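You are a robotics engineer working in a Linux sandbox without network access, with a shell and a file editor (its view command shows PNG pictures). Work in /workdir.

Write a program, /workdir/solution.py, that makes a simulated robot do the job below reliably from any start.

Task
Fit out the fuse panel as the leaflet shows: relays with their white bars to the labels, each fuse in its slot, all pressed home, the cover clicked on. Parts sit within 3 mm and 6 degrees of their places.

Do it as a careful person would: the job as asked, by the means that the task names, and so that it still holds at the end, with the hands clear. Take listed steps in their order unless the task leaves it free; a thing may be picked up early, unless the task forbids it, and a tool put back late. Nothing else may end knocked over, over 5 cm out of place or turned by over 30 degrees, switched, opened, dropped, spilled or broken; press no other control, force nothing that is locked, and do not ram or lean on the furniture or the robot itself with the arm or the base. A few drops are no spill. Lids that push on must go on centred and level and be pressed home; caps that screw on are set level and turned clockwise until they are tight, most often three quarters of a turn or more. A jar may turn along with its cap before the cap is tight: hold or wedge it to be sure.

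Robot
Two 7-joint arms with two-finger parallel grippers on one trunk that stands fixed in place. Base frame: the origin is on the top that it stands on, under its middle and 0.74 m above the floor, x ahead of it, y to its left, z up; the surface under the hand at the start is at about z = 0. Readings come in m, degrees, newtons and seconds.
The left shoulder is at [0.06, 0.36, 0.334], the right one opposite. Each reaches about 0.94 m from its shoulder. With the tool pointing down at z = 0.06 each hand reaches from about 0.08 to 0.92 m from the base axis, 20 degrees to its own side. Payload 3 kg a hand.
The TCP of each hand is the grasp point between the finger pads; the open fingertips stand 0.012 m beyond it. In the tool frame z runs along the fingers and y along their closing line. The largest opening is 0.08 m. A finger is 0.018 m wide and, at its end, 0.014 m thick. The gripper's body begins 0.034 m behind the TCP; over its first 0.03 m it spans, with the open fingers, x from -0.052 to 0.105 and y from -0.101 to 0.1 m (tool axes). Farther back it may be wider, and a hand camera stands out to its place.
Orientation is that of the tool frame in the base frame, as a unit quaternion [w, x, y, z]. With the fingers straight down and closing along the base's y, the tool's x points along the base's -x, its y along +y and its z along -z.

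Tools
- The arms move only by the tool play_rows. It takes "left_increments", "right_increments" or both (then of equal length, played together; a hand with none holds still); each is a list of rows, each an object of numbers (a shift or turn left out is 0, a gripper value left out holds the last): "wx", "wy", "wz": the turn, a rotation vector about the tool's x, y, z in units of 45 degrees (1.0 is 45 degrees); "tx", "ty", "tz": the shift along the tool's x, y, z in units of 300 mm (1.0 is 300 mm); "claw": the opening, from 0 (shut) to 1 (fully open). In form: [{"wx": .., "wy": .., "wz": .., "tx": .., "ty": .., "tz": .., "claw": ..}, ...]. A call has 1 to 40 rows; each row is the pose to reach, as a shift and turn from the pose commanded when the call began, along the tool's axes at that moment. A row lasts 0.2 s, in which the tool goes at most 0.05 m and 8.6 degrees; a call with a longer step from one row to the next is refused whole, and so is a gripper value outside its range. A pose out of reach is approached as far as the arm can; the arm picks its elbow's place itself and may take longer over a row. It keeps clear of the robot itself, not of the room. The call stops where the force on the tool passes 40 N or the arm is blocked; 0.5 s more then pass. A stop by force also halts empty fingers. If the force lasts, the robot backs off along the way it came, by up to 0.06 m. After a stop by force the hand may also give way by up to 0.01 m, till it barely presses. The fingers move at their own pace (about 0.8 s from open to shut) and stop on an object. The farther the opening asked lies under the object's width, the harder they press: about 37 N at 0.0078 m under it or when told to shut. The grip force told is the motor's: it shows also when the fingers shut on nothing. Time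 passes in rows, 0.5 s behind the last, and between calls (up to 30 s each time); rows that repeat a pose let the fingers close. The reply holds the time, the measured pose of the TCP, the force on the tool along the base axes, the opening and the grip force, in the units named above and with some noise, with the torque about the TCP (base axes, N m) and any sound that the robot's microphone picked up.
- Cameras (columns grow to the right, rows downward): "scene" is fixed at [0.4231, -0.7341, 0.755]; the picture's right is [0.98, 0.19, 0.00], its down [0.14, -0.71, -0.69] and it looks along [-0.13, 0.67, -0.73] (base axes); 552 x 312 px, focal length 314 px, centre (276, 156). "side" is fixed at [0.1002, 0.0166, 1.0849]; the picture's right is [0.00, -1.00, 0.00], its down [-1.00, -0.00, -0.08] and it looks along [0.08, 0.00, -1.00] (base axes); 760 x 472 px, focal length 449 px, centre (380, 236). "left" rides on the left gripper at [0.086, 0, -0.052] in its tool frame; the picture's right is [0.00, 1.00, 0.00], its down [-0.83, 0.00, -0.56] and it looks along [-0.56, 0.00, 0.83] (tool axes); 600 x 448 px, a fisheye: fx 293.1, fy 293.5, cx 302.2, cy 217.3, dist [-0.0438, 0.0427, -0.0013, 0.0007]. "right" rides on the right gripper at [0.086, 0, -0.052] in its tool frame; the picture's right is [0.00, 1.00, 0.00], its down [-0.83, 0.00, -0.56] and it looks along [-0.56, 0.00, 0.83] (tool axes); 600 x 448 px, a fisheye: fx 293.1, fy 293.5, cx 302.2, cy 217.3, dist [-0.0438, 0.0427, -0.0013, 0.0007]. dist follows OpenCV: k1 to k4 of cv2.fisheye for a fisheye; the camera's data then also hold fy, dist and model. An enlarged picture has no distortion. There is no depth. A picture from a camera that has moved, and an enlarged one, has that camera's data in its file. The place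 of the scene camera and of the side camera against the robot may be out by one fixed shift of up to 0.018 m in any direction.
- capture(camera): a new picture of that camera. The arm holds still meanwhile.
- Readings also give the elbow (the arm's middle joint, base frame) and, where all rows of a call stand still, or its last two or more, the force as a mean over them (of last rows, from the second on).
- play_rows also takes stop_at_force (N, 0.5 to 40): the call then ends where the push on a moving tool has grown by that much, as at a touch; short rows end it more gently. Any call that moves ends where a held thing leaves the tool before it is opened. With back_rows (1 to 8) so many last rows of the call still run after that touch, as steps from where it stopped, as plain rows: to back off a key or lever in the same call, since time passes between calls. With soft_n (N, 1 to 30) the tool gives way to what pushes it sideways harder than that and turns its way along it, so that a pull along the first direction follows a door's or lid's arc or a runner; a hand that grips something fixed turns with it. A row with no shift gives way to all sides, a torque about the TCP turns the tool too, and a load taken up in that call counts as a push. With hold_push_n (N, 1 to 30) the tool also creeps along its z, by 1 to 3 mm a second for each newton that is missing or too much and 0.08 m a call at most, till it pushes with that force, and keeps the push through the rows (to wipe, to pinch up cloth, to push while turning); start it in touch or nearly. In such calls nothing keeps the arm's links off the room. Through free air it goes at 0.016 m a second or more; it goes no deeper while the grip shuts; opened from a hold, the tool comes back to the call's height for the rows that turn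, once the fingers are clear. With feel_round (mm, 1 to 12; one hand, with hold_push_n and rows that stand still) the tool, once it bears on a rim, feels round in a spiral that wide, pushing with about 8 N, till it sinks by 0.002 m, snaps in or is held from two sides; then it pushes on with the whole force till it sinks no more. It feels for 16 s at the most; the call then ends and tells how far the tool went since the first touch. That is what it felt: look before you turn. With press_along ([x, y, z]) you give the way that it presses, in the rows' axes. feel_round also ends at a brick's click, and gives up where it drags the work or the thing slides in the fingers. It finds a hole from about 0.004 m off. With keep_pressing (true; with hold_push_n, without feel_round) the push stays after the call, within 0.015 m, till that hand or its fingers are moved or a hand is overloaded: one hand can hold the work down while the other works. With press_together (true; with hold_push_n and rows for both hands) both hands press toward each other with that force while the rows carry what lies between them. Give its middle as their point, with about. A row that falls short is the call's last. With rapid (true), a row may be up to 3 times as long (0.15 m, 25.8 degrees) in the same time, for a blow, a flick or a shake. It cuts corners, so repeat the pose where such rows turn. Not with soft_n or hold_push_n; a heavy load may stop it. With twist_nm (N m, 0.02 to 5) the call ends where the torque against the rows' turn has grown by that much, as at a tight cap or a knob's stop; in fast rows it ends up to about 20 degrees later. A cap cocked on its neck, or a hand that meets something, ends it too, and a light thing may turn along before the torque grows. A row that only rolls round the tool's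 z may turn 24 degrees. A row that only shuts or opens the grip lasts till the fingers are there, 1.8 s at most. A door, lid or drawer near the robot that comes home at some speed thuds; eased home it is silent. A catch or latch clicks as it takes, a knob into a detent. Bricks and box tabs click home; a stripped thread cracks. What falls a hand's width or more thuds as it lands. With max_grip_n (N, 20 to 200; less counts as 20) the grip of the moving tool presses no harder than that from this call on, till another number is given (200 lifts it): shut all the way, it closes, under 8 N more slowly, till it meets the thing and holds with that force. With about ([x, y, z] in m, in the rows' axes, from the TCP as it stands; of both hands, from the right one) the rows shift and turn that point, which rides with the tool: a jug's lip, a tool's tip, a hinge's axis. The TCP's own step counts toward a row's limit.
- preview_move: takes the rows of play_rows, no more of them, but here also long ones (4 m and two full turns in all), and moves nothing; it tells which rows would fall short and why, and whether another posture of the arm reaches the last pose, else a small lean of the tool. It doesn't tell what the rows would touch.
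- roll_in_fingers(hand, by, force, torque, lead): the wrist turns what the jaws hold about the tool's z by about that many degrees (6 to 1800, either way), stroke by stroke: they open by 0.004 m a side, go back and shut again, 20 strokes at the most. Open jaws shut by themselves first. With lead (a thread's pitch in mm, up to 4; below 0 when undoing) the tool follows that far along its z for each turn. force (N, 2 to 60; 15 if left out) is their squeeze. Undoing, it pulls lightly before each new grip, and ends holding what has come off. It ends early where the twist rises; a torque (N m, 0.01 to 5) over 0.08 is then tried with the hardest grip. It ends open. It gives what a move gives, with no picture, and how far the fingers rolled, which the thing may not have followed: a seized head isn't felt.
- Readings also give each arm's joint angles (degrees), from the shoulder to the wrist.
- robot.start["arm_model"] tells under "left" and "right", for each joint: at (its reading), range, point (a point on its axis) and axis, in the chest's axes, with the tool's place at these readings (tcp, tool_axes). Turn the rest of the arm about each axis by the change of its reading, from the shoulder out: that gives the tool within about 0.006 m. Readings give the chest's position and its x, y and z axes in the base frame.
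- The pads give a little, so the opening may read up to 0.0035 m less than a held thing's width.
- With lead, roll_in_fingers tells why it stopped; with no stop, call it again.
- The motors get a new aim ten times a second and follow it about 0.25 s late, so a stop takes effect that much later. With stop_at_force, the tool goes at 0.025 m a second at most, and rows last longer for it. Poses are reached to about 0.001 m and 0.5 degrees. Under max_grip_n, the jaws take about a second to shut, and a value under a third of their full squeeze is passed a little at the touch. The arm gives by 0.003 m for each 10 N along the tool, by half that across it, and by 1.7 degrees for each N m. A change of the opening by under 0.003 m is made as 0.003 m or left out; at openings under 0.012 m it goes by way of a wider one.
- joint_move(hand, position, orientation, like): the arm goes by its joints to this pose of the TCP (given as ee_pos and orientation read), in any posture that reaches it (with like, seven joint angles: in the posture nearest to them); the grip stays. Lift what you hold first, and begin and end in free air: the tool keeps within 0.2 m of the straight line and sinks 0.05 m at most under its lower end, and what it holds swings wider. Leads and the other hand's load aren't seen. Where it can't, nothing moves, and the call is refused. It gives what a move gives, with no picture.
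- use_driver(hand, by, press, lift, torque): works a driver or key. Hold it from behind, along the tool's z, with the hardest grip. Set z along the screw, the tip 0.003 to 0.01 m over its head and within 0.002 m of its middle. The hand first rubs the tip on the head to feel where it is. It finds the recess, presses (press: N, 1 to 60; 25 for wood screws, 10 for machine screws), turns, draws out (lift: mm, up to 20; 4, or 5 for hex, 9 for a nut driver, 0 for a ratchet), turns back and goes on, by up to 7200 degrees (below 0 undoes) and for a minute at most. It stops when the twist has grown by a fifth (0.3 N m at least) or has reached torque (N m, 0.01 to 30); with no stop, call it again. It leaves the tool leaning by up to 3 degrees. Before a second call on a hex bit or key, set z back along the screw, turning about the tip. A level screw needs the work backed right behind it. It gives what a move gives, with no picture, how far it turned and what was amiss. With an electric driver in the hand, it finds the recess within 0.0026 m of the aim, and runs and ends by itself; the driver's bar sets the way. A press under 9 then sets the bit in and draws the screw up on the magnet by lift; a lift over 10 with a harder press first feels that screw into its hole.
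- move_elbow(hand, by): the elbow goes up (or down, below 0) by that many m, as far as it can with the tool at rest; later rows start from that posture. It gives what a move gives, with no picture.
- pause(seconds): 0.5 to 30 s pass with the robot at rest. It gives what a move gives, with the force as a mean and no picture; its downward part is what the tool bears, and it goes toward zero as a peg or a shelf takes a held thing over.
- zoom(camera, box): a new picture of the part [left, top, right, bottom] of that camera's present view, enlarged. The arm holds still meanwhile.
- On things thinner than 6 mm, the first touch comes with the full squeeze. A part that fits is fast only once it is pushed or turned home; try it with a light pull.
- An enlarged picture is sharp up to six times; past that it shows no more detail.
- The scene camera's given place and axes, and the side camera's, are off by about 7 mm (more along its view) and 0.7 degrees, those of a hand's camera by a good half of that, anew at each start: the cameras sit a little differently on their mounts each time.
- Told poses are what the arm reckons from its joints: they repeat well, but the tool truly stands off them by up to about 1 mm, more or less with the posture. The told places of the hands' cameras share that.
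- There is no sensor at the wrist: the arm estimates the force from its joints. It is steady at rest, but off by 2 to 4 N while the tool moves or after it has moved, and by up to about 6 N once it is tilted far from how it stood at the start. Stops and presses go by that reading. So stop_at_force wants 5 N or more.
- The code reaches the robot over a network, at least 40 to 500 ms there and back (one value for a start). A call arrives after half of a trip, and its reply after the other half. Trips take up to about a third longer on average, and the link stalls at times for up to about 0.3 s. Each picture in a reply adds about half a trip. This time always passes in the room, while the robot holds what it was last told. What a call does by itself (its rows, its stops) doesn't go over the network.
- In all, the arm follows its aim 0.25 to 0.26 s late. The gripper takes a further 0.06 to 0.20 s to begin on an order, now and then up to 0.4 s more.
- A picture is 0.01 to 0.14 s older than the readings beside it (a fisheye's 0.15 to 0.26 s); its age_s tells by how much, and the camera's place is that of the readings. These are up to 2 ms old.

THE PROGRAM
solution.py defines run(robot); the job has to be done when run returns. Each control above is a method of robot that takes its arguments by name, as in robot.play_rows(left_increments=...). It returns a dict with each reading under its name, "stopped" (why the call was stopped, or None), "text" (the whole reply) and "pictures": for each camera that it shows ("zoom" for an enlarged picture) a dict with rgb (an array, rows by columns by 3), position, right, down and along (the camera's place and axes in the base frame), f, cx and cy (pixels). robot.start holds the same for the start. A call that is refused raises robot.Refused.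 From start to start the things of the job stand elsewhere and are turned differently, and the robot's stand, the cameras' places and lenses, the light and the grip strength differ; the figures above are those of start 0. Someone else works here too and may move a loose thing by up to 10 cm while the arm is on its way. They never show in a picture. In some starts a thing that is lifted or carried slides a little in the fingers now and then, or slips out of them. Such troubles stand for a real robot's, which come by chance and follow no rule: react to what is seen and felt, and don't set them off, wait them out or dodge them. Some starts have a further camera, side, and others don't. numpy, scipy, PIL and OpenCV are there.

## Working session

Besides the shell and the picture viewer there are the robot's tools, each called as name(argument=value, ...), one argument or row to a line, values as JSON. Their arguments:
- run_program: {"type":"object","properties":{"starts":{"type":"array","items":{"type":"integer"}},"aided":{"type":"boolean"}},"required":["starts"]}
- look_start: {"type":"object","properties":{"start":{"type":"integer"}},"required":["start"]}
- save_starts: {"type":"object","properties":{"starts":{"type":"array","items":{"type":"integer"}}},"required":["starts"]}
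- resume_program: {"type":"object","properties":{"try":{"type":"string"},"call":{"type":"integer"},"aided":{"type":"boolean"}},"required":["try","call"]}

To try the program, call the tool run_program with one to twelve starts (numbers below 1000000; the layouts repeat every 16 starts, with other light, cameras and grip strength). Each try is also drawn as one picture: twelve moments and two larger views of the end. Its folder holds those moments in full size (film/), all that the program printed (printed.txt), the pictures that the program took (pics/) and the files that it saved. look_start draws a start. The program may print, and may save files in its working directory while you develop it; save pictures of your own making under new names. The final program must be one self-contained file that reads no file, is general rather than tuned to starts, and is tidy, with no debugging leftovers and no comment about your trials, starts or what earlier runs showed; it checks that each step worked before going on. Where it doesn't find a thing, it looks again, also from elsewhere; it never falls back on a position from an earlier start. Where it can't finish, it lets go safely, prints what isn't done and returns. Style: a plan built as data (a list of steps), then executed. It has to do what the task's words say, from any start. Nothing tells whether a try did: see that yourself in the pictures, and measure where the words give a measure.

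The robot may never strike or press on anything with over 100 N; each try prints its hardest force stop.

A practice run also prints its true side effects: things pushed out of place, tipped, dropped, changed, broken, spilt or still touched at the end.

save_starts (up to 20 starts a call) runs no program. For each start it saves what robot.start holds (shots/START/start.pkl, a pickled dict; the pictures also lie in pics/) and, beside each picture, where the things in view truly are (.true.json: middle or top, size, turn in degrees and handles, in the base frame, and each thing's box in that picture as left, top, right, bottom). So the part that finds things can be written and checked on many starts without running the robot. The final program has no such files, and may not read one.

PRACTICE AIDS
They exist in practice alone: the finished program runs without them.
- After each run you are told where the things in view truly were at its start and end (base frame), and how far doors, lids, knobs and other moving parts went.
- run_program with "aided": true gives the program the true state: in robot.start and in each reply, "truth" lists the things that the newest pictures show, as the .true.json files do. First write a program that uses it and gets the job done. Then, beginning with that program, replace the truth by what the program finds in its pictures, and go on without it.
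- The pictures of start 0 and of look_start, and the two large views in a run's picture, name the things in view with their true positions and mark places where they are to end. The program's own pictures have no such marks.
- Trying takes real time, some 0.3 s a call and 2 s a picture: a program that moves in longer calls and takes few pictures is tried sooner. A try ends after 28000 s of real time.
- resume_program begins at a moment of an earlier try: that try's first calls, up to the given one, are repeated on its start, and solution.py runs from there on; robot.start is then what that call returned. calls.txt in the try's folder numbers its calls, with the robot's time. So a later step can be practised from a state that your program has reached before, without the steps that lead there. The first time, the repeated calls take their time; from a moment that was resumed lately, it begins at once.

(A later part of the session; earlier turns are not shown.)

```bash
cd /workdir; ls; ls runs | tail -15; echo; wc -l /tmp/shuffle.txt; grep -c '!!' /tmp/shuffle.txt; grep -E '!!|SHORT' /tmp/shuffle.txt | head -40; ps aux | grep -E 'python' | head
```

```text
dev
pics
runs
shots
solution.py
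src
src_013
src_024
src_026
src_028
src_030
src_032
src_037
src_040
start0
v
038_start266
039_start0
039_start3
040_start288
040_start289
040_start290
040_start291
040_start292
040_start293
040_start294
040_start295
040_start296
040_start297
040_start298
040_start314

64 /tmp/shuffle.txt
0
seed 112 0 RDRAyR0.6(2cm,vs6.1) brorR0.5 grerR0.3 grerR0.4 grefR0.5 blufR0.4 yelfR1.0 RDRAoR2.8(9cm,vs99.0) orafR0.3 RredfL0.2 SHORT:left:fetch>free:[162, -6, -142, 167, -13, 9, 117] SHORT:left:fetch>free:[162, -11, -156, 167, -16, 3, 117] SHORT:left:let>let_go:[162, -11, -156, 167, -16, 3, 117] redfR0.7 RyelfL0.2 yelfR0.6 grefL0.5 RblufR0.8 blufR0.6 coveL0.6@0 | calls 413 jm 131 short 3 133s
seed 124 12 RyelfL1.9 brorL2.2 grerR0.9 RgrerR0.2 SHORT:right:fetch>free:[-125, 13, 162, 170, -2, 22, 117] grerR1.0 grefL1.3 blufL1.3 yelfL1.3 orafR1.1 RredfR0.5 redfR1.1 RyelfR0.2 yelfR1.0 grefR0.4 RblufL0.2 blufR1.1 coveR2.1@45 | calls 431 jm 128 short 1 46s
seed 128 0 RgrefR0.2 brorL1.2 RgrerL0.9 grerR0.9 RgrerR0.2 grerR0.6 grefR0.3 RblufL1.5 SHORT:left:fetch>free:[-128, -9, 162, 160, -14, 22, -207] SHORT:left:fetch>free:[-128, -14, 162, 159, -13, 17, -207] SHORT:left:let>let_go:[-128, -14, 162, 159, -13, 17, -207] blufR0.9 yelfR0.2 orafR0.6 RDRArR2.4(9cm,vs6.2) redfR0.8 yelfR1.4 grefR0.4 RblufL1.4 blufR0.7 coveL0.6@0 | calls 447 jm 153 short 3 82s
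seed 149 5 RblufL0.3 RDRArL1.6(9cm,vs8.8) brorR0.5 RgrerL2.2 grerR0.4 grerR0.4 grefR2.0 blufR0.4 yelfR0.3 RorafR1.9 orafR0.6 RredfL0.2 SHORT:left:fetch>free:[-126, 12, 162, 171, -2, 20, 117] redfR0.7 yelfR0.4 RgrefL0.4 grefR0.6 blufR0.4 coveL0.5@0 | calls 451 jm 158 short 1 61s
agent     4706  0.0  0.0   4320  2616 ?        S    10:53   0:00 grep -E python
```

```bash
cd /workdir; ls runs/040_start314 | head; wc runs/040_start314/log.txt; head -c 5000 runs/040_start314/printed.txt
```

```text
calls.pkl
calls.txt
d000_overview.jpg
d001_overview.jpg
d002_overview.jpg
d003_overview.jpg
d004_find_panel.jpg
d005_holder.jpg
d006_cover.jpg
d007_identify.jpg
  366  4885 30284 runs/040_start314/log.txt
fit the grey relay: the grey relay is not in the left hand
fit the grey relay: not found: grey relay
fit the grey relay: not found: grey relay
fit the grey relay: the grey relay isn't where it was
fit the grey relay: not found: grey relay
fit the grey relay: not found: grey relay
fit the grey relay: the grey relay isn't where it was
fit the grey relay: the grey relay isn't where it was
fit the grey relay: not found: grey relay
fit the grey relay: not found: grey relay
fit the grey relay: not found: grey relay
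fit the grey relay: not found: grey relay
fit the grey relay: not found: grey relay
fit the grey relay: not found: grey relay
LATE
real 7008
```

```bash
cd /workdir; cut -c1-220 runs/040_start314/log.txt | head -130
```

```text
   0.0 c0 step draw the hands back
   6.6 c4 step find the things
  23.1 c14 #0 overview left
  23.1 c14 #1 overview left
  23.1 c14 #2 overview right
  23.1 c14 #3 overview right
  23.1 c15 #4 find_panel (0.9856, [0.27 -0.27 0.03])
  53.9 c28 tint (left, [0.99 0.97 1.04], [0.99 0.97 1.04], [0.99 0.97 1.03], [0.99 0.97 1.04])
  72.3 c35 tint (right, [1.01 0.96 1.02], [1.02 0.96 1.02])
  79.8 c37 #5 holder (0.9894, [0.68 -2.00 -0.34 -0.01 -0.01 0.10])
  86.8 c39 #6 cover ((0.9431), [0.20 -0.61 0.04], [0.54 2.18 0.33 -0.02 -0.00 -0.89])
 120.1 c41 #7 identify (((0.95, f), (0.3, r)), (0.445, -0.33, 0.005), 142, 142, green)
 135.1 c46 #8 identify (((0.35, f), (0.86, r)), (0.075, -0.221, 0.014), 143, 143, grey)
 135.1 c47 #9 identify (((0.92, f), (0.32, r)), (0.175, -0.186, 0.004), 169, 169, yellow)
 135.1 c48 #10 identify (((0.92, f), (0.35, r)), (0.103, -0.174, 0.004), 157, 157, blue)
 152.8 c53 #11 identify (((0.95, f), (0.43, r)), (0.426, -0.168, 0.004), 108, 108, yellow)
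 157.1 c55 #12 identify (((0.95, f), (0.45, r)), (0.139, -0.103, 0.005), 108, 108, blue)
 161.2 c57 #13 identify (((0.5, f), (0.73, r), (0.41, f), (0.64, r), (0.74, r)), (0.452, -0.007, 0.014), 266, 266, grey)
 161.2 c58 #14 identify (((0.5, f), (0.87, r)), (0.401, 0.017, 0.014), 198, 198, brown)
 161.2 c59 #15 identify (((0.96, f)), (0.528, 0.084, 0.004), 150, 150, orange)
 185.0 c64 #16 identify (((0.95, f)), (0.086, 0.1, 0.005), 116, 116, red)
 189.3 c66 #17 identify (((0.88, f)), (0.353, 0.117, 0.004), 108, 108, green)
 189.3 c66 step fit the brown relay
 189.3 c66 restage (the brown relay, left, 1.409, 1.277)
 207.6 c69 #18 hover (0.8958, [-1.09 -0.20 2.35 0.46 -0.28 -0.33])
 214.7 c72 picked (left, 0.0269)
 229.9 c79 #19 identify (((0.85, r)), (0.298, -0.02, 0.032), 202, 202, brown)
 229.9 c79 direct (the brown relay, right, 0.9352, 0.02695)
 247.8 c86 #20 hover (0.8638, [-0.06 0.02 1.09 0.11 -0.09 -0.34])
 254.3 c89 picked (right, 0.0281)
 256.6 c90 refused joint_move was refused: it found no way there; nothing moved
 256.6 c91   preview_move right hand would fall short: row 1 (row 1: joint 5, 7 at its end (1 is at the shoulder); short by 0.024 m and 46.0 degrees; another posture of the arm reaches the last pose)
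 262.3 c92 refused joint_move was refused: it found no way there; nothing moved
 264.6 c93 refused joint_move was refused: it found no way there; nothing moved
 266.6 c94   posture (right, (-59, 52, 103, 160, 79, -11, -159), (-60.4, 51.3, 102.8, 163.2, 63.8, -11, -145))
 270.3 c97 #21 in_hand ((0.8806), [1.00 0.01 -1.09 0.28 0.08 -0.34])
 287.6 c105 #22 taker ((0.9236, 0.7885, 0.7388, 0.7127), [-0.99 0.90 0.68 2.49 0.62 -0.11])
 293.3 c107 took (0.0269, [-2.10 1.60 1.90], [1.30 0.20 1.60])
 315.3 c119 #23 in_hand ((0.8453), [0.45 0.38 -1.01 -3.34 -0.27 0.42])
 315.3 c120 #24 panel (0.9758, [-0.33 0.70 0.28 -0.04 0.02 0.01])
 322.0 c122 entry ([-0.19 -0.13], 0.003003, [-0.80 3.40 4.80], None)
 325.2 c123 push ([-0.90 2.10 18.00], 0.001697, 0, None)
 327.3 c124 push ([-0.50 0.40 23.20], 0.001197, 0, None)
 329.3 c125   play_rows heard: snap
 329.3 c125 push ([0.70 -2.10 25.40], -0.0002034, 1, None)
 336.4 c130 #25 in_slot (0.8421, [-0.32 0.26 -0.35 -0.46 0.20 -0.01])
 336.4 c130 step fit the grey relay
 336.4 c130 direct (the grey relay, right, 0.4254, 0.0283)
 353.9 c137 #26 hover (0.8076, [0.08 -0.18 -1.16 0.10 0.04 0.02])
 361.2 c140 picked (right, 0.0281)
 370.7 c143 refused joint_move was refused: it found no way there; nothing moved
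 377.0 c148 #27 in_hand ((0.8733), [1.18 -0.31 -0.66 0.28 -0.19 -0.39])
 389.6 c154 #28 taker ((0.8476, 0.7345, 0.6885, 0.7415), [-1.24 -0.22 0.56 1.42 0.51 -0.11])
 395.6 c156 took (0.0269, [-1.30 2.50 1.20], [0.40 0.10 0.90])
 408.1 c162   joint_move heard: thud
 408.1 c162   joint_move stopped (left hand): the held thing left the tool; the commanded pose is now the measured one
 408.1 c162 trouble fit the grey relay: the grey relay is not in the left hand
 415.3 c167 #29 identify (((0.19, r), (0.16, r)), (0.392, 0.021, 0.014), 144, 144, brown)
 415.3 c168 #30 identify (((0.35, r), (0.38, r), (0.38, r), (0.37, r), (0.37, r), (0.24, r)), (0.367, 0.022, 0.032), 178, 178, brown)
 442.8 c171 #31 identify (((0.02, r), (0.02, r)), (0.433, 0.001, 0.014), 239, 239, brown)
 442.8 c172 #32 identify (((0.12, r), (0.12, r)), (0.392, -0.002, 0.014), 203, 239, brown)
 481.4 c185 #33 overview left
 481.4 c185 #34 overview left
 481.4 c185 #35 overview left
 481.4 c185 #36 overview right
 481.4 c185 #37 overview right
 489.9 c188 #38 holder (0.9892, [0.86 -1.62 -0.45 -0.01 -0.01 0.08])
 530.1 c193 #39 identify (((0.19, r), (0.2, r)), (0.392, 0.054, 0.014), 144, 144, brown)
 530.1 c194 #40 identify (((0.35, r), (0.36, r), (0.36, r), (0.24, r), (0.2, r), (0.24, r)), (0.367, -0.028, 0.032), 224, 224, None)
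 530.1 c195 #41 identify (((0.39, r), (0.38, r), (0.39, r), (0.22, r), (0.22, r), (0.3, r)), (0.367, 0.039, 0.032), 162, 162, None)
 530.1 c196 #42 identify (((0.01, r), (0.01, r)), (0.425, -0.028, 0.014), 204, 204, brown)
 530.1 c197 #43 identify (((0.01, r), (0, r)), (0.451, 0.048, 0.014), 186, 186, brown)
 589.0 c201 #44 identify (((0.17, r), (0.19, r)), (0.366, 0.614, 0.014), 207, 207, grey)
 589.0 c202 #45 identify (((0.16, r), (0.19, r)), (0.335, 0.713, 0.024), 203, 203, grey)
 589.0 c203 #46 identify (((0.14, r), (0.18, r)), (0.224, 0.713, 0.024), 159, 159, brown)
 589.0 c204 #47 identify (((0.26, r), (0.3, r), (0.29, r), (0.19, r), (0.19, r), (0.21, r)), (0.242, 0.812, 0.014), 209, 209, brown)
 637.1 c208 #48 identify (((0.18, r), (0.16, r)), (0.392, 0.017, 0.014), 144, 144, brown)
 637.1 c208 trouble fit the grey relay: not found: grey relay
 654.1 c211 #49 identify (((0.11, r), (0.11, r)), (0.37, 0.453, 0.014), 206, 206, brown)
 692.5 c224 #50 overview left
 692.5 c224 #51 overview left
 692.5 c224 #52 overview right
 692.5 c224 #53 overview right
 698.6 c226 #54 holder (0.9893, [0.52 -1.61 -0.32 -0.01 -0.02 0.10])
 732.0 c228 #55 identify (((0.46, r), (0.51, r), (0.53, r), (0.35, r), (0.41, r), (0.36, r)), (0.367, 0.411, 0.014), 265, 265, brown)
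 764.4 c232 #56 identify (((0.29, r), (0.22, r), (0.27, r), (0.26, r), (0.25, r), (0.15, r)), (0.373, 0.027, 0.032), 144, 144, brown)
 764.4 c233 #57 identify (((0.01, r), (0, r)), (0.44, 0.003, 0.014), 204, 204, brown)
 764.4 c234 #58 identify (((0.22, r), (0.14, r)), (0.391, -0.007, 0.014), 188, 188, brown)
 764.4 c235 #59 identify (((0.2, r), (0.19, r)), (0.391, 0.036, 0.014), 162, 179, brown)
 764.4 c236 #60 identify (((0.28, r), (0.3, r), (0.3, r), (0.21, r), (0.17, r), (0.27, r)), (0.373, -0.016, 0.032), 165, 165, brown)
 764.4 c237 #61 identify (((0.3, r), (0.36, r), (0.33, r), (0.22, r), (0.31, r), (0.26, r)), (0.373, 0.039, 0.032), 165, 165, brown)
 764.4 c238 #62 identify (((0.01, r), (0.01, r)), (0.441, 0.001, 0.014), 206, 206, brown)
 764.4 c239 #63 identify (((0.01, r), (0.01, r)), (0.452, 0.028, 0.024), 133, 133, brown)
 764.4 c239 trouble fit the grey relay: not found: grey relay
 862.5 c248 #64 identify (((0.28, r), (0.34, r), (0.33, r), (0.61, r), (0.63, r), (0.62, r)), (0.535, 0.008, 0.022), 145, 227, grey)
 862.5 c248 restage (the blue fuse, left, 0.2938, 0.02752)
 896.0 c255 #65 hover (0.8638, [-0.39 -0.31 -1.01 0.14 0.19 -0.08])
 903.7 c258 picked (left, 0.0283)
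 917.4 c265 #66 identify (((0.89, f)), (0.298, -0.021, 0.022), 157, 157, blue)
 917.4 c265 restage (the DRA grey relay, left, 3.473, [0.00 0.05 0.00], 5.757, 0)
 953.1 c269 #67 hover (0.7905, [0.56 0.25 -0.17 -0.59 -0.89 0.97])
 960.1 c272 felt ([-0.30 1.90 1.40], 0.00066, 0.01464)
 962.0 c273 drag ([0.20 0.80 4.60], 0.00056)
 965.8 c274 drag ([-0.60 -1.40 6.60], [-0.00 0.05 0.00])
 968.1 c276 #68 identify (((0.85, r)), (0.076, -0.169, 0.014), 250, 250, grey)
 968.1 c276 restage (the grey relay, left, 3.472, 3.312)
1003.0 c279 #69 hover (0.3142, [1.06 -1.85 0.24 5.96 3.88 -3.42])
1003.0 c279 trouble fit the grey relay: the grey relay isn't where it was
1006.6 c282 #70 identify (((0.27, r), (0.38, r), (0.38, r), (0.53, r), (0.6, r), (0.61, r)), (0.541, 0.006, 0.02), 117, 163, None)
1033.4 c284 #71 identify (((0.51, r), (0.51, r), (0.54, r), (0.51, r), (0.5, r), (0.51, r)), (0.541, 0.009, 0.014), 61, 201, grey)
1033.4 c285 #72 identify (((0.54, r), (0.49, r), (0.54, r), (0.53, r), (0.56, r), (0.54, r)), (0.539, 0.004, 0.018), 75, 197, grey)
1078.9 c291 #73 identify (((0.32, r), (0.36, r), (0.4, r), (0.72, r), (0.73, r), (-0.12, r)), (0.559, -0.048, 0.03), 25, 180, None)
1106.5 c297 #74 identify (((0.33, r), (0.34, r), (0.59, r), (0.61, r), (0.36, r), (0.61, r)), (0.541, 0.009, 0.016), 56, 192, grey)
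1132.1 c299 #75 identify (((0.26, r), (0.28, r), (0.28, r), (0.33, r), (0.33, r), (0.16, r)), (0.539, 0.011, 0.017), 120, 120, None)
1132.1 c300 #76 identify (((0.13, r), (0.2, r)), (0.508, 0.014, 0.024), 161, 161, brown)
1175.6 c310 #77 overview left
1175.6 c310 #78 overview left
1175.6 c310 #79 overview right
1175.6 c310 #80 overview right
1175.6 c311 #81 holder (0.9702, [0.71 -1.87 -0.51 -0.01 -0.03 0.11])
1218.2 c315 #82 identify (((0.21, r), (0.21, r)), (0.557, 0.024, 0.014), 165, 253, brown)
1224.5 c317 #83 identify (((0.25, r), (0, r)), (0.547, 0.006, 0.014), 73, 231, None)
1224.5 c318 #84 identify (((0.24, r), (0.22, r)), (0.522, -0.034, 0.014), 129, 222, brown)
1224.5 c319 #85 identify (((0.13, r), (0.11, r)), (0.52, 0.028, 0.014), 174, 207, brown)
1224.5 c320 #86 identify (((0, r), (0, r)), (0.565, -0.022, 0.014), 0, 201, None)
1254.5 c326 #87 identify (((0, r), (0, r)), (0.565, -0.022, 0.014), 0, 212, None)
1254.5 c327 #88 identify (((0.16, r), (0.16, r)), (0.554, 0.023, 0.014), 183, 303, brown)
1271.8 c332 #89 identify (((0.17, r), (0.16, r)), (0.55, 0.021, 0.014), 132, 274, grey)
1271.8 c333 #90 identify (((0.37, r), (0.46, r), (0.46, r), (0.48, r), (0.48, r), (0.53, r)), (0.537, 0.013, 0.018), 104, 202, None)
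1298.1 c335 #91 identify (((0.53, r), (0.54, r), (0.54, r), (0.53, r), (0.52, r), (0.52, r)), (0.541, 0.01, 0.014), 62, 230, grey)
```

```bash
cd /workdir; cat src/60_job.py
```

```text
# ---------------------------------------------------------------- doing the job

HOLDER_SPOTS = [(x * MM, y * MM, 0) for y in (0, 56, -56) for x in (12, -55)]
HANDLE_GRIPS = [(cost, tool_down((0, 0, tip_drop(tilt) + 1.8 * MM), yaw, tilt)) for yaw in (0, 180)
                for cost, tilt in ((0, 15), (0.15, 0), (0.3, 30), (0.5, -15), (1, 45), (1, -25))]
COVER_SEATS = [COVER_SEAT @ turn("z", yaw) for yaw in (90, -90)]
COVER_BALLS = np.array([(x, y, -21, 26) for x in np.linspace(-82, 82, 5) for y in (-40, 0, 40)]) * MM
PART_BALLS = np.array([[0, 0, -5, 25]]) * MM
NUDGES = np.array([(0, 0, 0), (0, 0, 0), (0, 1, 0), (0, -1, 0), (1, 0, 0), (-1, 0, 0)]) * 0.8 * MM
HOVER, OVER_PANEL = 0.095, 0.075
TOUCH, PUSHES = 7, (17, 24, 30, 36)
HARD = 3

# What a hand holds (a part, or None for the cover), its pose in the tool frame, and how it is held.
Hold = namedtuple("Hold", "hand part pose way")
ANYHOW, BY_SIDE, BY_HEAD = range(3)


def cheapest(ways):
    """The way with the least cost, which is its first item; None if there is no possible one."""
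    return min((way for way in ways if np.isfinite(way[0])), key=lambda way: way[0], default=None)


class Job:
    """The steps of the job. Each may be called again after it has raised Trouble."""

    def __init__(self, robot):
        self.scene = Scene(robot)
        self.rig = self.scene.rig
        self.hold, self.troubles_with_hold = None, 0
        self.meeting = None
        self.cover_clicked = False

    # ---- looking round

    def draw_back(self):
        for hand in HANDS:
            x, _, z = self.rig.aim[hand][:3, 3]
            self.rig.slide(hand, raised(self.rig.aim[hand], max(0.36 - z, 0)), 0.045)
            self.rig.slide(hand, shift(min(0.42 - x, 0)) @ self.rig.aim[hand], 0.045)

    def survey(self):
        self.scene.survey()
        self.scene.find_parts(self.scene.survey_views, 12)

    # ---- holding

    def take_hold(self, hold):
        """Note what is held, so that the arm's ways leave room for it."""
        self.hold = hold
        self.rig.load = {hand: np.zeros((0, 4)) for hand in HANDS}
        if hold is not None:
            self.rig.load[hold.hand] = placed_balls(hold.pose, PART_BALLS if hold.part else COVER_BALLS)

    def drop_hold(self):
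        """Note that the hand is empty, and where its load was last."""
        self.scene.lost_at = self.rig.pose(self.hold.hand) @ self.hold.pose
        self.take_hold(None)

    def check_hold(self):
        hand, part, _, _ = self.hold
        if self.rig.opening(hand) < 4 * MM:
            self.drop_hold()
            raise Trouble(f"{part or 'the cover'} is not in the {hand} hand")

    def measure_hold(self):
        hand, part, held, _ = self.hold
        self.check_hold()
        self.take_hold(self.hold._replace(pose=self.scene.part_in_hand(hand, part.kind, held)))
        return self.hold.pose

    def carry(self, poses):
        self.check_hold()
        try:
            self.rig.travel(self.hold.hand, poses)
        finally:
            self.check_hold()

    def let_go(self):
        self.rig.grip(self.hold.hand, self.rig.opening(self.hold.hand) + 9 * MM)
        self.drop_hold()

    def effort_down(self, hand, tool, height=HOVER):
        return self.rig.effort(hand, [raised(tool, height), tool])

    def take(self, hand, tool, part, pose, way):
        """From above, grip the thing that rests at `pose`, and lift it."""
        rig, scene = self.rig, self.scene
        try:
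            rig.slide(hand, raised(tool, max(0.066 - tool[2, 3] + FINGERTIP, 0.02)), 0.02)
            rig.slide(hand, tool, 0.005, hold=1, stop_at_force=TOUCH)
            if norm(rig.pose(hand)[:3, 3] - tool[:3, 3]) > 2.5 * MM:
                raise Trouble(f"the fingers were stopped short of {part or 'the cover'}")
            rig.grip(hand, 0)
            DEBUG("picked", None, (hand, rig.opening(hand)))
            held = inv(rig.pose(hand)) @ pose
            if part is None:
                scene.cover = None
            else:
                scene.loose.remove(part)
                across = apply(held, part.kind.corners)[:, 1]
                held = shift(y=-(across.max() + across.min()) / 2) @ held
            self.take_hold(Hold(hand, part, held, way))
            self.troubles_with_hold = 0
        finally:
            rig.slide(hand, raised(tool, HOVER), 0.014)
        self.check_hold()

    # ---- choosing a hand and a grasp

    def seats(self, kind, slot, held):
        """The tool's poses that have a part, held at `held`, home in its slot."""
        return [self.scene.panel @ slot @ kind.seat @ way @ inv(held) for way in kind.turns]

    def best_seat(self, hand, kind, slot, held):
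        """The cost and index of the easiest of those poses; the camera should look over empty slots."""
        costs = []
        for tool in self.seats(kind, slot, held):
            behind = apply(tool, [23 * MM, 0, 13 * MM])
            taken = any(norm(part.pose[:3, 3] - behind) < 10 * MM for part in self.scene.seated)
            costs.append(self.effort_down(hand, tool, OVER_PANEL) + 0.4 * taken)
        return min(costs), int(np.argmin(costs))

    def ways_to_pass(self, part, slot):
        """The costs, hands and grasps that easily take a part straight to the other hand."""
        doubt = 1.5 * MM * sum(part.setbacks.values())
        for grasp in grasps(part, grown(self.scene.boxes(part), doubt), True)[:1]:
            held = inv(head_grasp(inv(grasp.tool) @ part.pose, 90 * part.pinched))
            seating = {hand: self.best_seat(OTHER[hand], part.kind, slot, held)[0] for hand in HANDS}
            for hand in HANDS:
                taking = grasp.cost + part.setbacks[hand, BY_SIDE] + self.effort_down(hand, grasp.tool)
                if grasp.cost < 1.2 and taking < 2.5 and seating[hand] <= min(seating.values()) + 1.2:
                    yield taking + seating[hand], part, hand, grasp

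    def way_to_lift(self, part, more_boxes=()):
        """The cost, hand and grasp for taking a part up anyhow."""
        ways, tried = [], []
        doubt = MM * sum(part.setbacks[hand, ANYHOW] for hand in HANDS)
        boxes = [*self.scene.boxes(part), *more_boxes]
        for grasp in grasps(part, grown(boxes, min(doubt, 1.4 * MM)), False) or grasps(part, boxes, False):
            if len(tried) > 14 or any(grasp.cost > way[0] for way in ways):
                break
            if not any(np.allclose(grasp.tool[:3, :3], other, atol=0.01) for other in tried):
                tried.append(grasp.tool[:3, :3])
                ways += [(grasp.cost + self.effort_down(hand, grasp.tool) + part.setbacks[hand, ANYHOW], hand, grasp)
                         for hand in HANDS]
        return cheapest(ways)

    def lifting_cost(self, part, more_boxes=()):
        way = self.way_to_lift(part, more_boxes)
        return np.inf if way is None else way[0]

    def way_to_drag(self, part):
        """The cost, hand, tool's pose, opening and shift for drawing a part away, with that of lifting it there."""
        boxes, start = self.scene.boxes(part), part.pose
        floor = apply(start, part.kind.corners)[:, 2].min()
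        starts = [(cost + self.rig.effort(hand, [backed(tool, HOVER), tool]), cost, hand, tool, opening)
                  for cost, tool, opening in touches(part, boxes) for hand in HANDS]
        ways = []
        for pull in pulls(part, boxes):
            part.pose = shift(*pull) @ start
            lifting = min(self.lifting_cost(part), 9 - 20 * norm(pull)) + 5 * norm(pull)
            part.pose = start
            for least, cost, hand, tool, opening in sorted(starts, key=lambda way: way[0])[:16]:
                path = [backed(tool, HOVER), tool, shift(*pull) @ tool, shift(*pull) @ backed(tool, HOVER)]
                tools = np.vstack([np.linspace(a, b, 12) for a, b in zip(path, path[1:])])
                if all(lifting + least < way[0] for way in ways) and clearance(tools, opening, boxes, floor).min() > MM:
                    ways.append((lifting + cost + self.rig.effort(hand, path), hand, tool, opening, pull))
        return cheapest(ways)

    # ---- picking up and laying down

    def hover(self, part, hand, above, tool, opening):
        """Go above a pose of the tool at a part, and look again; gives the pose that fits what is seen."""
        rig, scene = self.rig, self.scene
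        rig.travel(hand, [above, tool])
        rig.grip(hand, opening)
        in_part = inv(part.pose) @ tool
        if not scene.look_again(hand, part):
            scene.forget(part)
            raise Trouble(f"{part} isn't where it was")
        tool, floor = part.pose @ in_part, apply(part.pose, part.kind.corners)[:, 2].min()
        for other in scene.loose:
            if other is not part and clearance(tool[None], opening, other.boxes(), floor)[0] < 5 * MM:
                scene.look_again(hand, other)
        if clearance(tool[None], opening, scene.boxes(part), floor)[0] < 0:
            raise Trouble(f"{part} lies nearer to its neighbours than it seemed")
        return tool

    def pick(self, part, hand, grasp, way):
        part.setbacks[hand, way] += 1
        tool = self.hover(part, hand, raised(grasp.tool, HOVER), grasp.tool, grasp.opening)
        self.take(hand, tool, part, part.pose, way)
        part.setbacks[hand, way] -= 1

    def drag(self, part, hand, tool, opening, pull):
        """Feel for a part's top, and draw it along with the fingertips pressed on it."""
        rig = self.rig
        part.drags += 1
        tool = self.hover(part, hand, backed(tool, HOVER), tool, opening)
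        deepest = raised(tool, -np.ptp(apply(part.pose, corners(part.kind.body))[:, 2]) / 2)
        rig.slide(hand, backed(raised(tool, 4 * MM), 0.03), 0.02)
        if not rig.slide(hand, raised(tool, 4 * MM), 0.005, stop_at_force=TOUCH)["stopped"]:
            rig.slide(hand, deepest, 0.0015, stop_at_force=TOUCH)
        top, place = rig.pose(hand)[2, 3], part.pose[:3, 3]
        DEBUG("felt", None, (rig.force(hand), top - tool[2, 3], top - deepest[2, 3]))
        if top > deepest[2, 3] + 2 * MM:
            rig.slide(hand, raised(rig.aim[hand], top - 2.5 * MM - rig.aim[hand][2, 3]), 0.001, hold=2)
            DEBUG("drag", None, (rig.force(hand), rig.pose(hand)[2, 3] - tool[2, 3]))
            rig.slide(hand, shift(*pull) @ rig.aim[hand], 0.004, hold=1, stop_at_force=3 * TOUCH)
            DEBUG("drag", None, (rig.force(hand), rig.pose(hand)[:3, 3] - tool[:3, 3]))
            place = place + pull
        rig.slide(hand, backed(rig.aim[hand], HOVER), 0.014)
        try:
            self.find_again(part, place, hand)
        except Trouble:
            rig.unreached[hand].append(tool)
            raise

    def find_again(self, part, place, hand):
        """List a part anew that this hand has left at that place."""
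        scene = self.scene
        scene.loose = [other for other in scene.loose if other is not part]
        found = scene.identify(self.rig.look(hand, place, 0.045), place, [part.kind], 14 * MM)
        if found is None:
            scene.lost_at = shift(*place)
            raise Trouble(f"{part} isn't seen where it was left")
        part.pose, part.setbacks = found.pose, Counter()
        scene.loose.append(part)

    def poses_to_lay_a_part(self):
        """The tool's poses that have the held part lying on a free spot of the holder, the best first."""
        hand, part, held, _ = self.hold
        opening = self.rig.opening(hand) + 9 * MM
        spots = [spot for spot in apply(self.scene.holder, HOLDER_SPOTS)
                 if all(norm(other.pose[:2, 3] - spot[:2]) > 0.052 for other in self.scene.loose)]
        for (_, tilt), spot, yaw in itertools.product(laying_tilts(part.kind, held)[:12], spots,
                                                      (90 * SIDE[hand], -90 * SIDE[hand], 180)):
            R = tool_down((0, 0, 0), 0, tilt) @ rotation_of(held)
            tool = part.kind.resting(spot, HOLDER_TOP, spun(R, yaw - heading(-R[:3, 2]))) @ inv(held)
            tool = raised(tool, max(0.3 * MM, HOLDER_TOP + MM - apply(tool, finger_points(opening))[:, 2].min()))
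            if clearance(tool[None], opening, self.scene.boxes(), HOLDER_TOP)[0] > 3 * MM:
                yield tool

    def poses_to_lay_the_cover(self):
        """The tool's poses that have the cover on the holder or, while parts need that, in the open nearby."""
        scene, (hand, _, held, _) = self.scene, self.hold
        if len(scene.seated) == len(FITTINGS):
            return [raised(scene.holder, COVER_TOP - MM) @ turn("z", yaw) @ inv(held) for yaw in (90, -90, 0, 180)]
        below = levelled(self.rig.pose(hand) @ held, COVER_TOP - MM)
        spots = [shift(*step) @ below for step in grid(0.15, 0.03)]
        spots = [T for T in spots if T[0, 3] > 0.12 and abs(T[1, 3] - scene.panel[1, 3]) < 0.45]
        rooms = [(box_gap(scene.boxes(), placed_balls(T, COVER_BALLS)[None])[0], T) for T in spots]
        return [T @ inv(held) for room, T in sorted(rooms, key=lambda pair: -pair[0]) if room > 0.01]

    def lay_down(self):
        """Lay down what is held: a part on its side, the cover on its rim."""
        rig = self.rig
        hand, part, held, _ = self.hold
        tools = self.poses_to_lay_a_part() if part else self.poses_to_lay_the_cover()
        tool = next((tool for tool in tools if self.effort_down(hand, tool) < 2), None)
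        if tool is None:
            raise Trouble(f"there is no room to lay down {part or 'the cover'}")
        self.carry([raised(tool, HOVER), tool])
        try:
            rig.slide(hand, raised(tool, 0.025), 0.02)
            rig.slide(hand, tool, 0.003, hold=1, stop_at_force=TOUCH)
            self.check_hold()
            self.let_go()
        finally:
            rig.slide(hand, raised(tool, HOVER), 0.02)
        if part:
            self.find_again(part, (tool @ held)[:3, 3], hand)
            part.clear_of_panel = True

    def free(self, part):
        """Lay a part on the holder.

        Where that is hard, a neighbour goes there or the part is drawn into the open; at worst the cover makes way.
        """
        way = self.way_to_lift(part)
        if way is None or way[0] > HARD:
            for other in self.scene.loose:
                close = other is not part and norm(other.pose[:3, 3] - part.pose[:3, 3]) < 0.06
                other_way = close and self.way_to_lift(other)
                if other_way and other_way[0] <= HARD:
                    part, way = other, other_way
                    break
            else:
                dragging = self.way_to_drag(part)
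                if dragging and (way is None or dragging[0] + 1 + 2 * part.drags < way[0]):
                    DEBUG("restage", None, ("the DRA " + str(part)[4:], dragging[1], dragging[0], dragging[4], way and way[0], dragging[3]))
                    return self.drag(part, *dragging[1:])
        if way is not None:
            DEBUG("restage", None, (str(part), way[1], way[0], way[2].cost))
            self.pick(part, *way[1:], ANYHOW)
< truncated lines 297-403 >
...ttle past where its load enters, `travel` above home.

        Gives the aim for home, making up for what the arm falls short, or None if the load doesn't enter.
        """
        rig, above = self.rig, raised(home, travel + 3 * MM)
        rig.slide(hand, above, 0.006, hold=2)
        self.check_hold()
        off = (above - rig.pose(hand))[:2, 3]
        if not alike(above, rig.pose(hand), 4 * MM, 3):
            raise Trouble(f"the {hand} arm falls short of its place over the panel")
        if norm(off) > 0.25 * MM:
            home = shift(*off) @ home
            rig.slide(hand, shift(*off) @ above, hold=2)
        rig.slide(hand, raised(home, travel - 5.5 * MM), 0.002, hold=2)
        self.check_hold()
        depth = home[2, 3] + travel - rig.pose(hand)[2, 3]
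        DEBUG("entry", None, (off, depth, rig.force(hand), rig.read["stopped"]))
        return home if depth > 2.2 * MM else None

    def push(self, hand, home):
        """Push ever harder, by aiming below `home`, until a snap is heard; then ease off. Tells whether it was.

        The arm gives upward and outward, the more the further it reaches. A side load would jam the part,
        so the aim also moves toward the shoulder, and away from any side load that is left.
        """
        rig, snaps = self.rig, self.rig.snaps
        inward, aside = FOOT_PLACES[HANDS.index(hand)] - home[:2, 3], np.zeros(2)
        for force in PUSHES:
            beyond = force * (0.2 + 0.68 * inward @ inward) * MM
            aim = shift(*aside + 0.45 * inward * (beyond + 2 * MM), -beyond) @ home
            stopped = rig.slide(hand, aim, 2 * MM, hold=3)["stopped"]
            DEBUG("push", None, (rig.force(hand), rig.pose(hand)[2, 3] - home[2, 3], rig.snaps - snaps, stopped))
            if stopped or rig.snaps > snaps:
                break
            aside += 0.2 * MM * rig.force(hand)[:2]
        rig.slide(hand, raised(home, rig.pose(hand)[2, 3] - home[2, 3]), 0.004)
        return rig.snaps > snaps

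    def wedge(self, hand, goal):
        """Aim ever further below `goal` until the tool has come down to it; then ease off."""
        rig = self.rig
        for beyond in np.arange(2, 9) * MM:
            if rig.slide(hand, raised(goal, -beyond), MM, hold=2)["stopped"] or rig.pose(hand)[2, 3] < goal[2, 3]:
                break
        DEBUG("wedge", None, (beyond, rig.force(hand), rig.pose(hand)[2, 3] - goal[2, 3]))
        rig.slide(hand, raised(goal, MM), 2 * MM, hold=1)

    def press_on(self, top, low_enough):
        """Press with shut fingers on a top that will have this pose when home, till they are `low_enough` above it.

        Tells whether it snapped, and how far above that pose the fingers came to rest.
        """
        rig, snaps = self.rig, self.rig.snaps
        ways = [(cost, tool_down(raised(top, tip_drop(tilt))[:3, 3], heading(top[:3, 1]) + yaw + more, tilt))
                for cost, yaw, tilt in ((0, 0, 0), (0.5, 90, 0), (1, 0, 20), (1, 0, -20)) for more in (0, 180)]
        way = cheapest((cost + self.effort_down(hand, tool, 0.06), hand, tool) for cost, tool in ways for hand in HANDS)
        if way is None:
            raise Trouble("no hand can press there")
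        _, hand, home = way
        rig.travel(hand, [raised(home, 0.06), home])
        rig.grip(hand, 0)
        rig.slide(hand, raised(home, 15 * MM), 0.015)
        rig.slide(hand, raised(home, 4 * MM), 0.003)
        if not self.push(hand, home) and rig.pose(hand)[2, 3] > home[2, 3] + low_enough:
            self.push(hand, home)
        height = rig.pose(hand)[2, 3] - home[2, 3]
        DEBUG("pressed", None, (height, rig.snaps - snaps))
        rig.slide(hand, raised(home, OVER_PANEL), 0.015)
        return rig.snaps > snaps, height

    def line_up(self, slot, way, nudge):
        """Look at the held part and its slot from just above; the tool's pose that will have it home."""
        hand, part, held, _ = self.hold
        kind = part.kind
        self.rig.slide(hand, raised(self.seats(kind, slot, held)[way], kind.travel + 0.024), 0.015, hold=1)
        held = self.measure_hold()
        tool = self.seats(kind, slot, held)[way]
        boxes = placed(self.scene.panel, PANEL_BOXES) + [other.boxes()[0] for other in self.scene.seated]
        lowest = raised(tool, (kind.travel - 4 * MM) * part.pinched)
        if tool[2, 2] > -0.88 or clearance(lowest[None], self.rig.opening(hand) + 5 * MM, boxes, 0)[0] < 0:
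            self.take_hold(self.hold._replace(way=ANYHOW))
            raise Trouble(f"{part} has slid too far in the {hand} hand")
        seen = self.scene.slot_seen(hand, slot, placed(held, kind.shape.boxes))
        return shift(*apply(seen @ kind.seat, kind.tips + nudge) - apply(tool @ held, kind.tips)) @ tool

    def insert(self, slot):
        """Push the part that is held by its head into its slot, and let go. A pinched one is only wedged in."""
        rig, scene = self.rig, self.scene
        hand, part, held, _ = self.hold
        kind, seat, snaps = part.kind, scene.panel @ slot @ part.kind.seat, rig.snaps
        _, way = self.best_seat(hand, kind, slot, held)
        tool = self.seats(kind, slot, held)[way]
        self.carry([raised(tool, OVER_PANEL), tool])
        try:
            homes = (self.enter(hand, self.line_up(slot, way, nudge), kind.travel) for nudge in NUDGES)
            home = next((home for home in homes if home is not None), None)
            if home is None:
                raise Trouble(f"{part} doesn't enter its slot")
            if part.pinched:
                self.wedge(hand, raised(home, kind.travel - 5.4 * MM))
            elif not self.push(hand, home):
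                off = inv(seat) @ rig.pose(hand) @ self.measure_hold()
                if norm(off[:2, 3]) > 3.5 * MM or off[2, 3] > kind.travel - 2.5 * MM:
                    raise Trouble(f"{part} didn't go into its slot")
            self.let_go()
        except Trouble:
            if self.hold is not None and self.hold.way == BY_HEAD and self.troubles_with_hold:
                rig.unreached[hand].append(tool)
            raise
        finally:
            rig.slide(hand, raised(rig.aim[hand], 0.03), 0.01)
            rig.slide(hand, raised(tool, OVER_PANEL), 0.02)
        height = scene.height_in_slot(rig.look(hand, seat[:3, 3], 0.03), kind, slot)
        if height is None and rig.snaps == snaps:
            raise Trouble(f"{part} isn't seen in its slot")
        part.pose, part.home = seat, rig.snaps > snaps and (height is None or height < 3 * MM)
        scene.seated.append(part)
        scene.lost_at = None

    def part_in(self, kind, colour, slot):
        """The part in this slot, if any; one that was lost over it may have dropped in."""
        scene, seat = self.scene, self.scene.panel @ slot @ kind.seat
        part = next((part for part in scene.seated if np.allclose(part.pose, seat)), None)
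        if part is None and scene.lost_at is not None and norm((scene.lost_at - seat)[:2, 3]) < 0.02:
            views = scene.close_ups(seat[:3, 3], 0.04, 2)
            if any(scene.height_in_slot(view, kind, slot) is not None for view in views):
                part, scene.lost_at = Part(kind, seat, colour), None
                scene.seated.append(part)
        return part

    def press_home(self, part):
        """Press on a part that stands in its slot; fingers that sink past its top find the slot empty."""
        snapped, height = self.press_on(part.pose @ shift(z=part.kind.half[2]), 3 * MM)
        if height < -4.5 * MM:
            self.scene.seated.remove(part)
            self.scene.lost_at = part.pose
            raise Trouble(f"{part} has come out of its slot")
        part.home = snapped or height < 3 * MM
        if not part.home:
            raise Trouble(f"{part} doesn't go home")

    def fit(self, kind, colour, slot):
        if self.hold is not None and self.hold.way == ANYHOW:
            self.lay_down()
        if self.hold is None and self.part_in(kind, colour, slot) is None:
            self.clear_the_panel()
            self.fetch(kind, colour, slot)
        if self.hold is not None:
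            if self.hold.way == BY_SIDE:
                self.pass_over()
            self.insert(slot)
        part = self.part_in(kind, colour, slot)
        if not part.home:
            self.press_home(part)

    # ---- the cover

    def cover_seat(self, hand, held):
        """The cost and the cover's pose in the panel's frame for the easier way round."""
        return min(((self.effort_down(hand, self.scene.panel @ seat @ inv(held), OVER_PANEL), seat)
                    for seat in COVER_SEATS), key=lambda way: way[0])

    def take_the_cover(self, most):
        """Take the cover by its handle; gives the cost of putting it on from that grip, which counts up to `most`."""
        rig, scene = self.rig, self.scene
        scene.locate_the_cover()
        ways = []
        for hand, (cost, grip) in itertools.product(HANDS, HANDLE_GRIPS):
            tool = scene.cover @ grip
            if clearance(tool[None], 0.04, scene.boxes(COVER_BOXES), 0)[0] > 5 * MM:
                seating = self.cover_seat(hand, inv(grip))[0]
                ways.append((cost + self.effort_down(hand, tool) + min(seating, most), seating, hand, grip))
        if cheapest(ways) is None:
            raise Trouble("the cover can't be taken")
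        _, seating, hand, grip = cheapest(ways)
        DEBUG("direct", None, ("the cov er", hand, cheapest(ways)[0], np.degrees(np.arcsin(grip[2, 0])), seating))
        rig.travel(hand, [raised(scene.cover @ grip, HOVER), scene.cover @ grip])
        rig.grip(hand, 2 * HANDLE[1][1] + 20 * MM)
        scene.lost_at, scene.cover = scene.cover, scene.cover_near(rig.look(hand), scene.cover)
        if scene.cover is None or not alike(scene.cover, scene.lost_at, 0.02, 12):
            raise Trouble("the cover isn't where it was")
        self.take(hand, scene.cover @ grip, None, scene.cover, ANYHOW)
        return seating

    def fetch_the_cover(self):
        """Take the cover; by way of the holder where no hand can both take it and put it on."""
        if self.take_the_cover(HARD) > HARD:
            self.lay_down()
            self.take_the_cover(np.inf)

    def line_up_the_cover(self, seat, height, nudge):
        """Look at the held cover and the panel from this height; the tool's pose that will have it home."""
        hand, _, held, _ = self.hold
        self.rig.slide(hand, raised(self.scene.panel @ seat @ inv(held), height), 0.01, hold=2)
        self.check_hold()
        held, panel = self.scene.cover_over_panel(hand, held)
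        self.take_hold(self.hold._replace(pose=held))
        return levelled(panel @ shift(*1.5 * nudge), panel[2, 3]) @ seat @ inv(held)

    def put_the_cover_on(self):
        rig, snaps = self.rig, self.rig.snaps
        hand, _, held, _ = self.hold
        _, seat = self.cover_seat(hand, held)
        tool = self.scene.panel @ seat @ inv(held)
        self.carry([raised(tool, OVER_PANEL), tool])
        try:
            self.line_up_the_cover(seat, 0.045, NUDGES[0])
            homes = (self.enter(hand, self.line_up_the_cover(seat, 0.016, nudge), COVER_TRAVEL) for nudge in NUDGES)
            home = next((home for home in homes if home is not None), None)
            if home is None:
                raise Trouble("the cover doesn't go over the panel's edge")
            self.push(hand, home)
            self.let_go()
            self.cover_clicked = rig.snaps > snaps
        except Trouble:
            if self.hold is not None and self.troubles_with_hold:
                rig.unreached[hand].append(tool)
            raise
        finally:
            rig.slide(hand, raised(rig.aim[hand], 0.03), 0.01)
            rig.slide(hand, raised(tool, HOVER), 0.02)

    def cover_is_on(self):
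        self.scene.locate_the_cover()
        return any(alike(self.scene.cover, self.scene.panel @ seat, 9 * MM, 3) for seat in COVER_SEATS)

    def close(self):
        if self.hold is None and not self.cover_is_on():
            self.fetch_the_cover()
        if self.hold is not None:
            self.put_the_cover_on()
        if not self.cover_is_on():
            raise Trouble("the cover doesn't sit on the panel")
        if not self.cover_clicked:
            top = self.scene.panel @ COVER_SEATS[0] @ shift(z=2 * HANDLE[1][2])
            self.cover_clicked, _ = self.press_on(top, -np.inf)
        if not self.cover_clicked:
            self.fetch_the_cover()
            raise Trouble("the cover didn't click")

    # ---- between and after the steps

    def recover(self):
        """After trouble: a thing that has given trouble twice is laid down, to be taken afresh."""
        if self.hold is not None:
            self.rig.call("pause", seconds=0.5)
            self.check_hold()
            self.troubles_with_hold += 1
            self.rig.park(OTHER[self.hold.hand])
            if self.troubles_with_hold > 1:
                self.lay_down()

    def clear_hands(self):
        if not all([self.rig.park(hand) for hand in HANDS]):
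            raise Trouble("an arm has no way out")

    def let_go_safely(self):
        """Lay what is held on the holder, or else on what is under it, and take the hands away."""
        if self.hold is not None:
            attempt("lay down", self.lay_down)
        if self.hold is not None:
            hand, above = self.hold.hand, self.rig.aim[self.hold.hand]
            self.rig.slide(hand, raised(above, FINGERTIP - above[2, 3]), 0.01, stop_at_force=TOUCH)
            self.let_go()
            self.rig.slide(hand, above, 0.02)
        self.clear_hands()


Step = namedtuple("Step", "name action arguments")
PLAN = ([Step("draw the hands back", Job.draw_back, ()),
         Step("find the things", Job.survey, ())]
        + [Step(f"fit the {colour} {kind.name}", Job.fit, (kind, colour, slot)) for kind, colour, slot in FITTINGS]
        + [Step("put the cover on", Job.close, ()),
           Step("clear the hands", Job.clear_hands, ())])
ATTEMPTS = 20


def attempt(name, action, *arguments):
    """Run an action; tells whether it worked. A fit or a search that has nothing to go on counts as trouble too."""
    try:
        action(*arguments)
    except (Trouble, ValueError) as trouble:
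        DEBUG("trouble", None, f"{name}: {trouble}" + ("" if isinstance(trouble, Trouble) else __import__("traceback").format_exc()))
        print(f"{name}: {trouble}")
        return False
    return True


def run(robot):
    job = Job(robot)
    for k, step in enumerate(PLAN):
        DEBUG("step", None, step.name, job)
        for _ in range(ATTEMPTS):
            if attempt(step.name, step.action, job, *step.arguments):
                break
            attempt("recover", job.recover)
        else:
            attempt("let go", job.let_go_safely)
            print("Not done:", "; ".join(left.name for left in PLAN[k:]))
            return
    print("The panel is fitted out and closed.")
```

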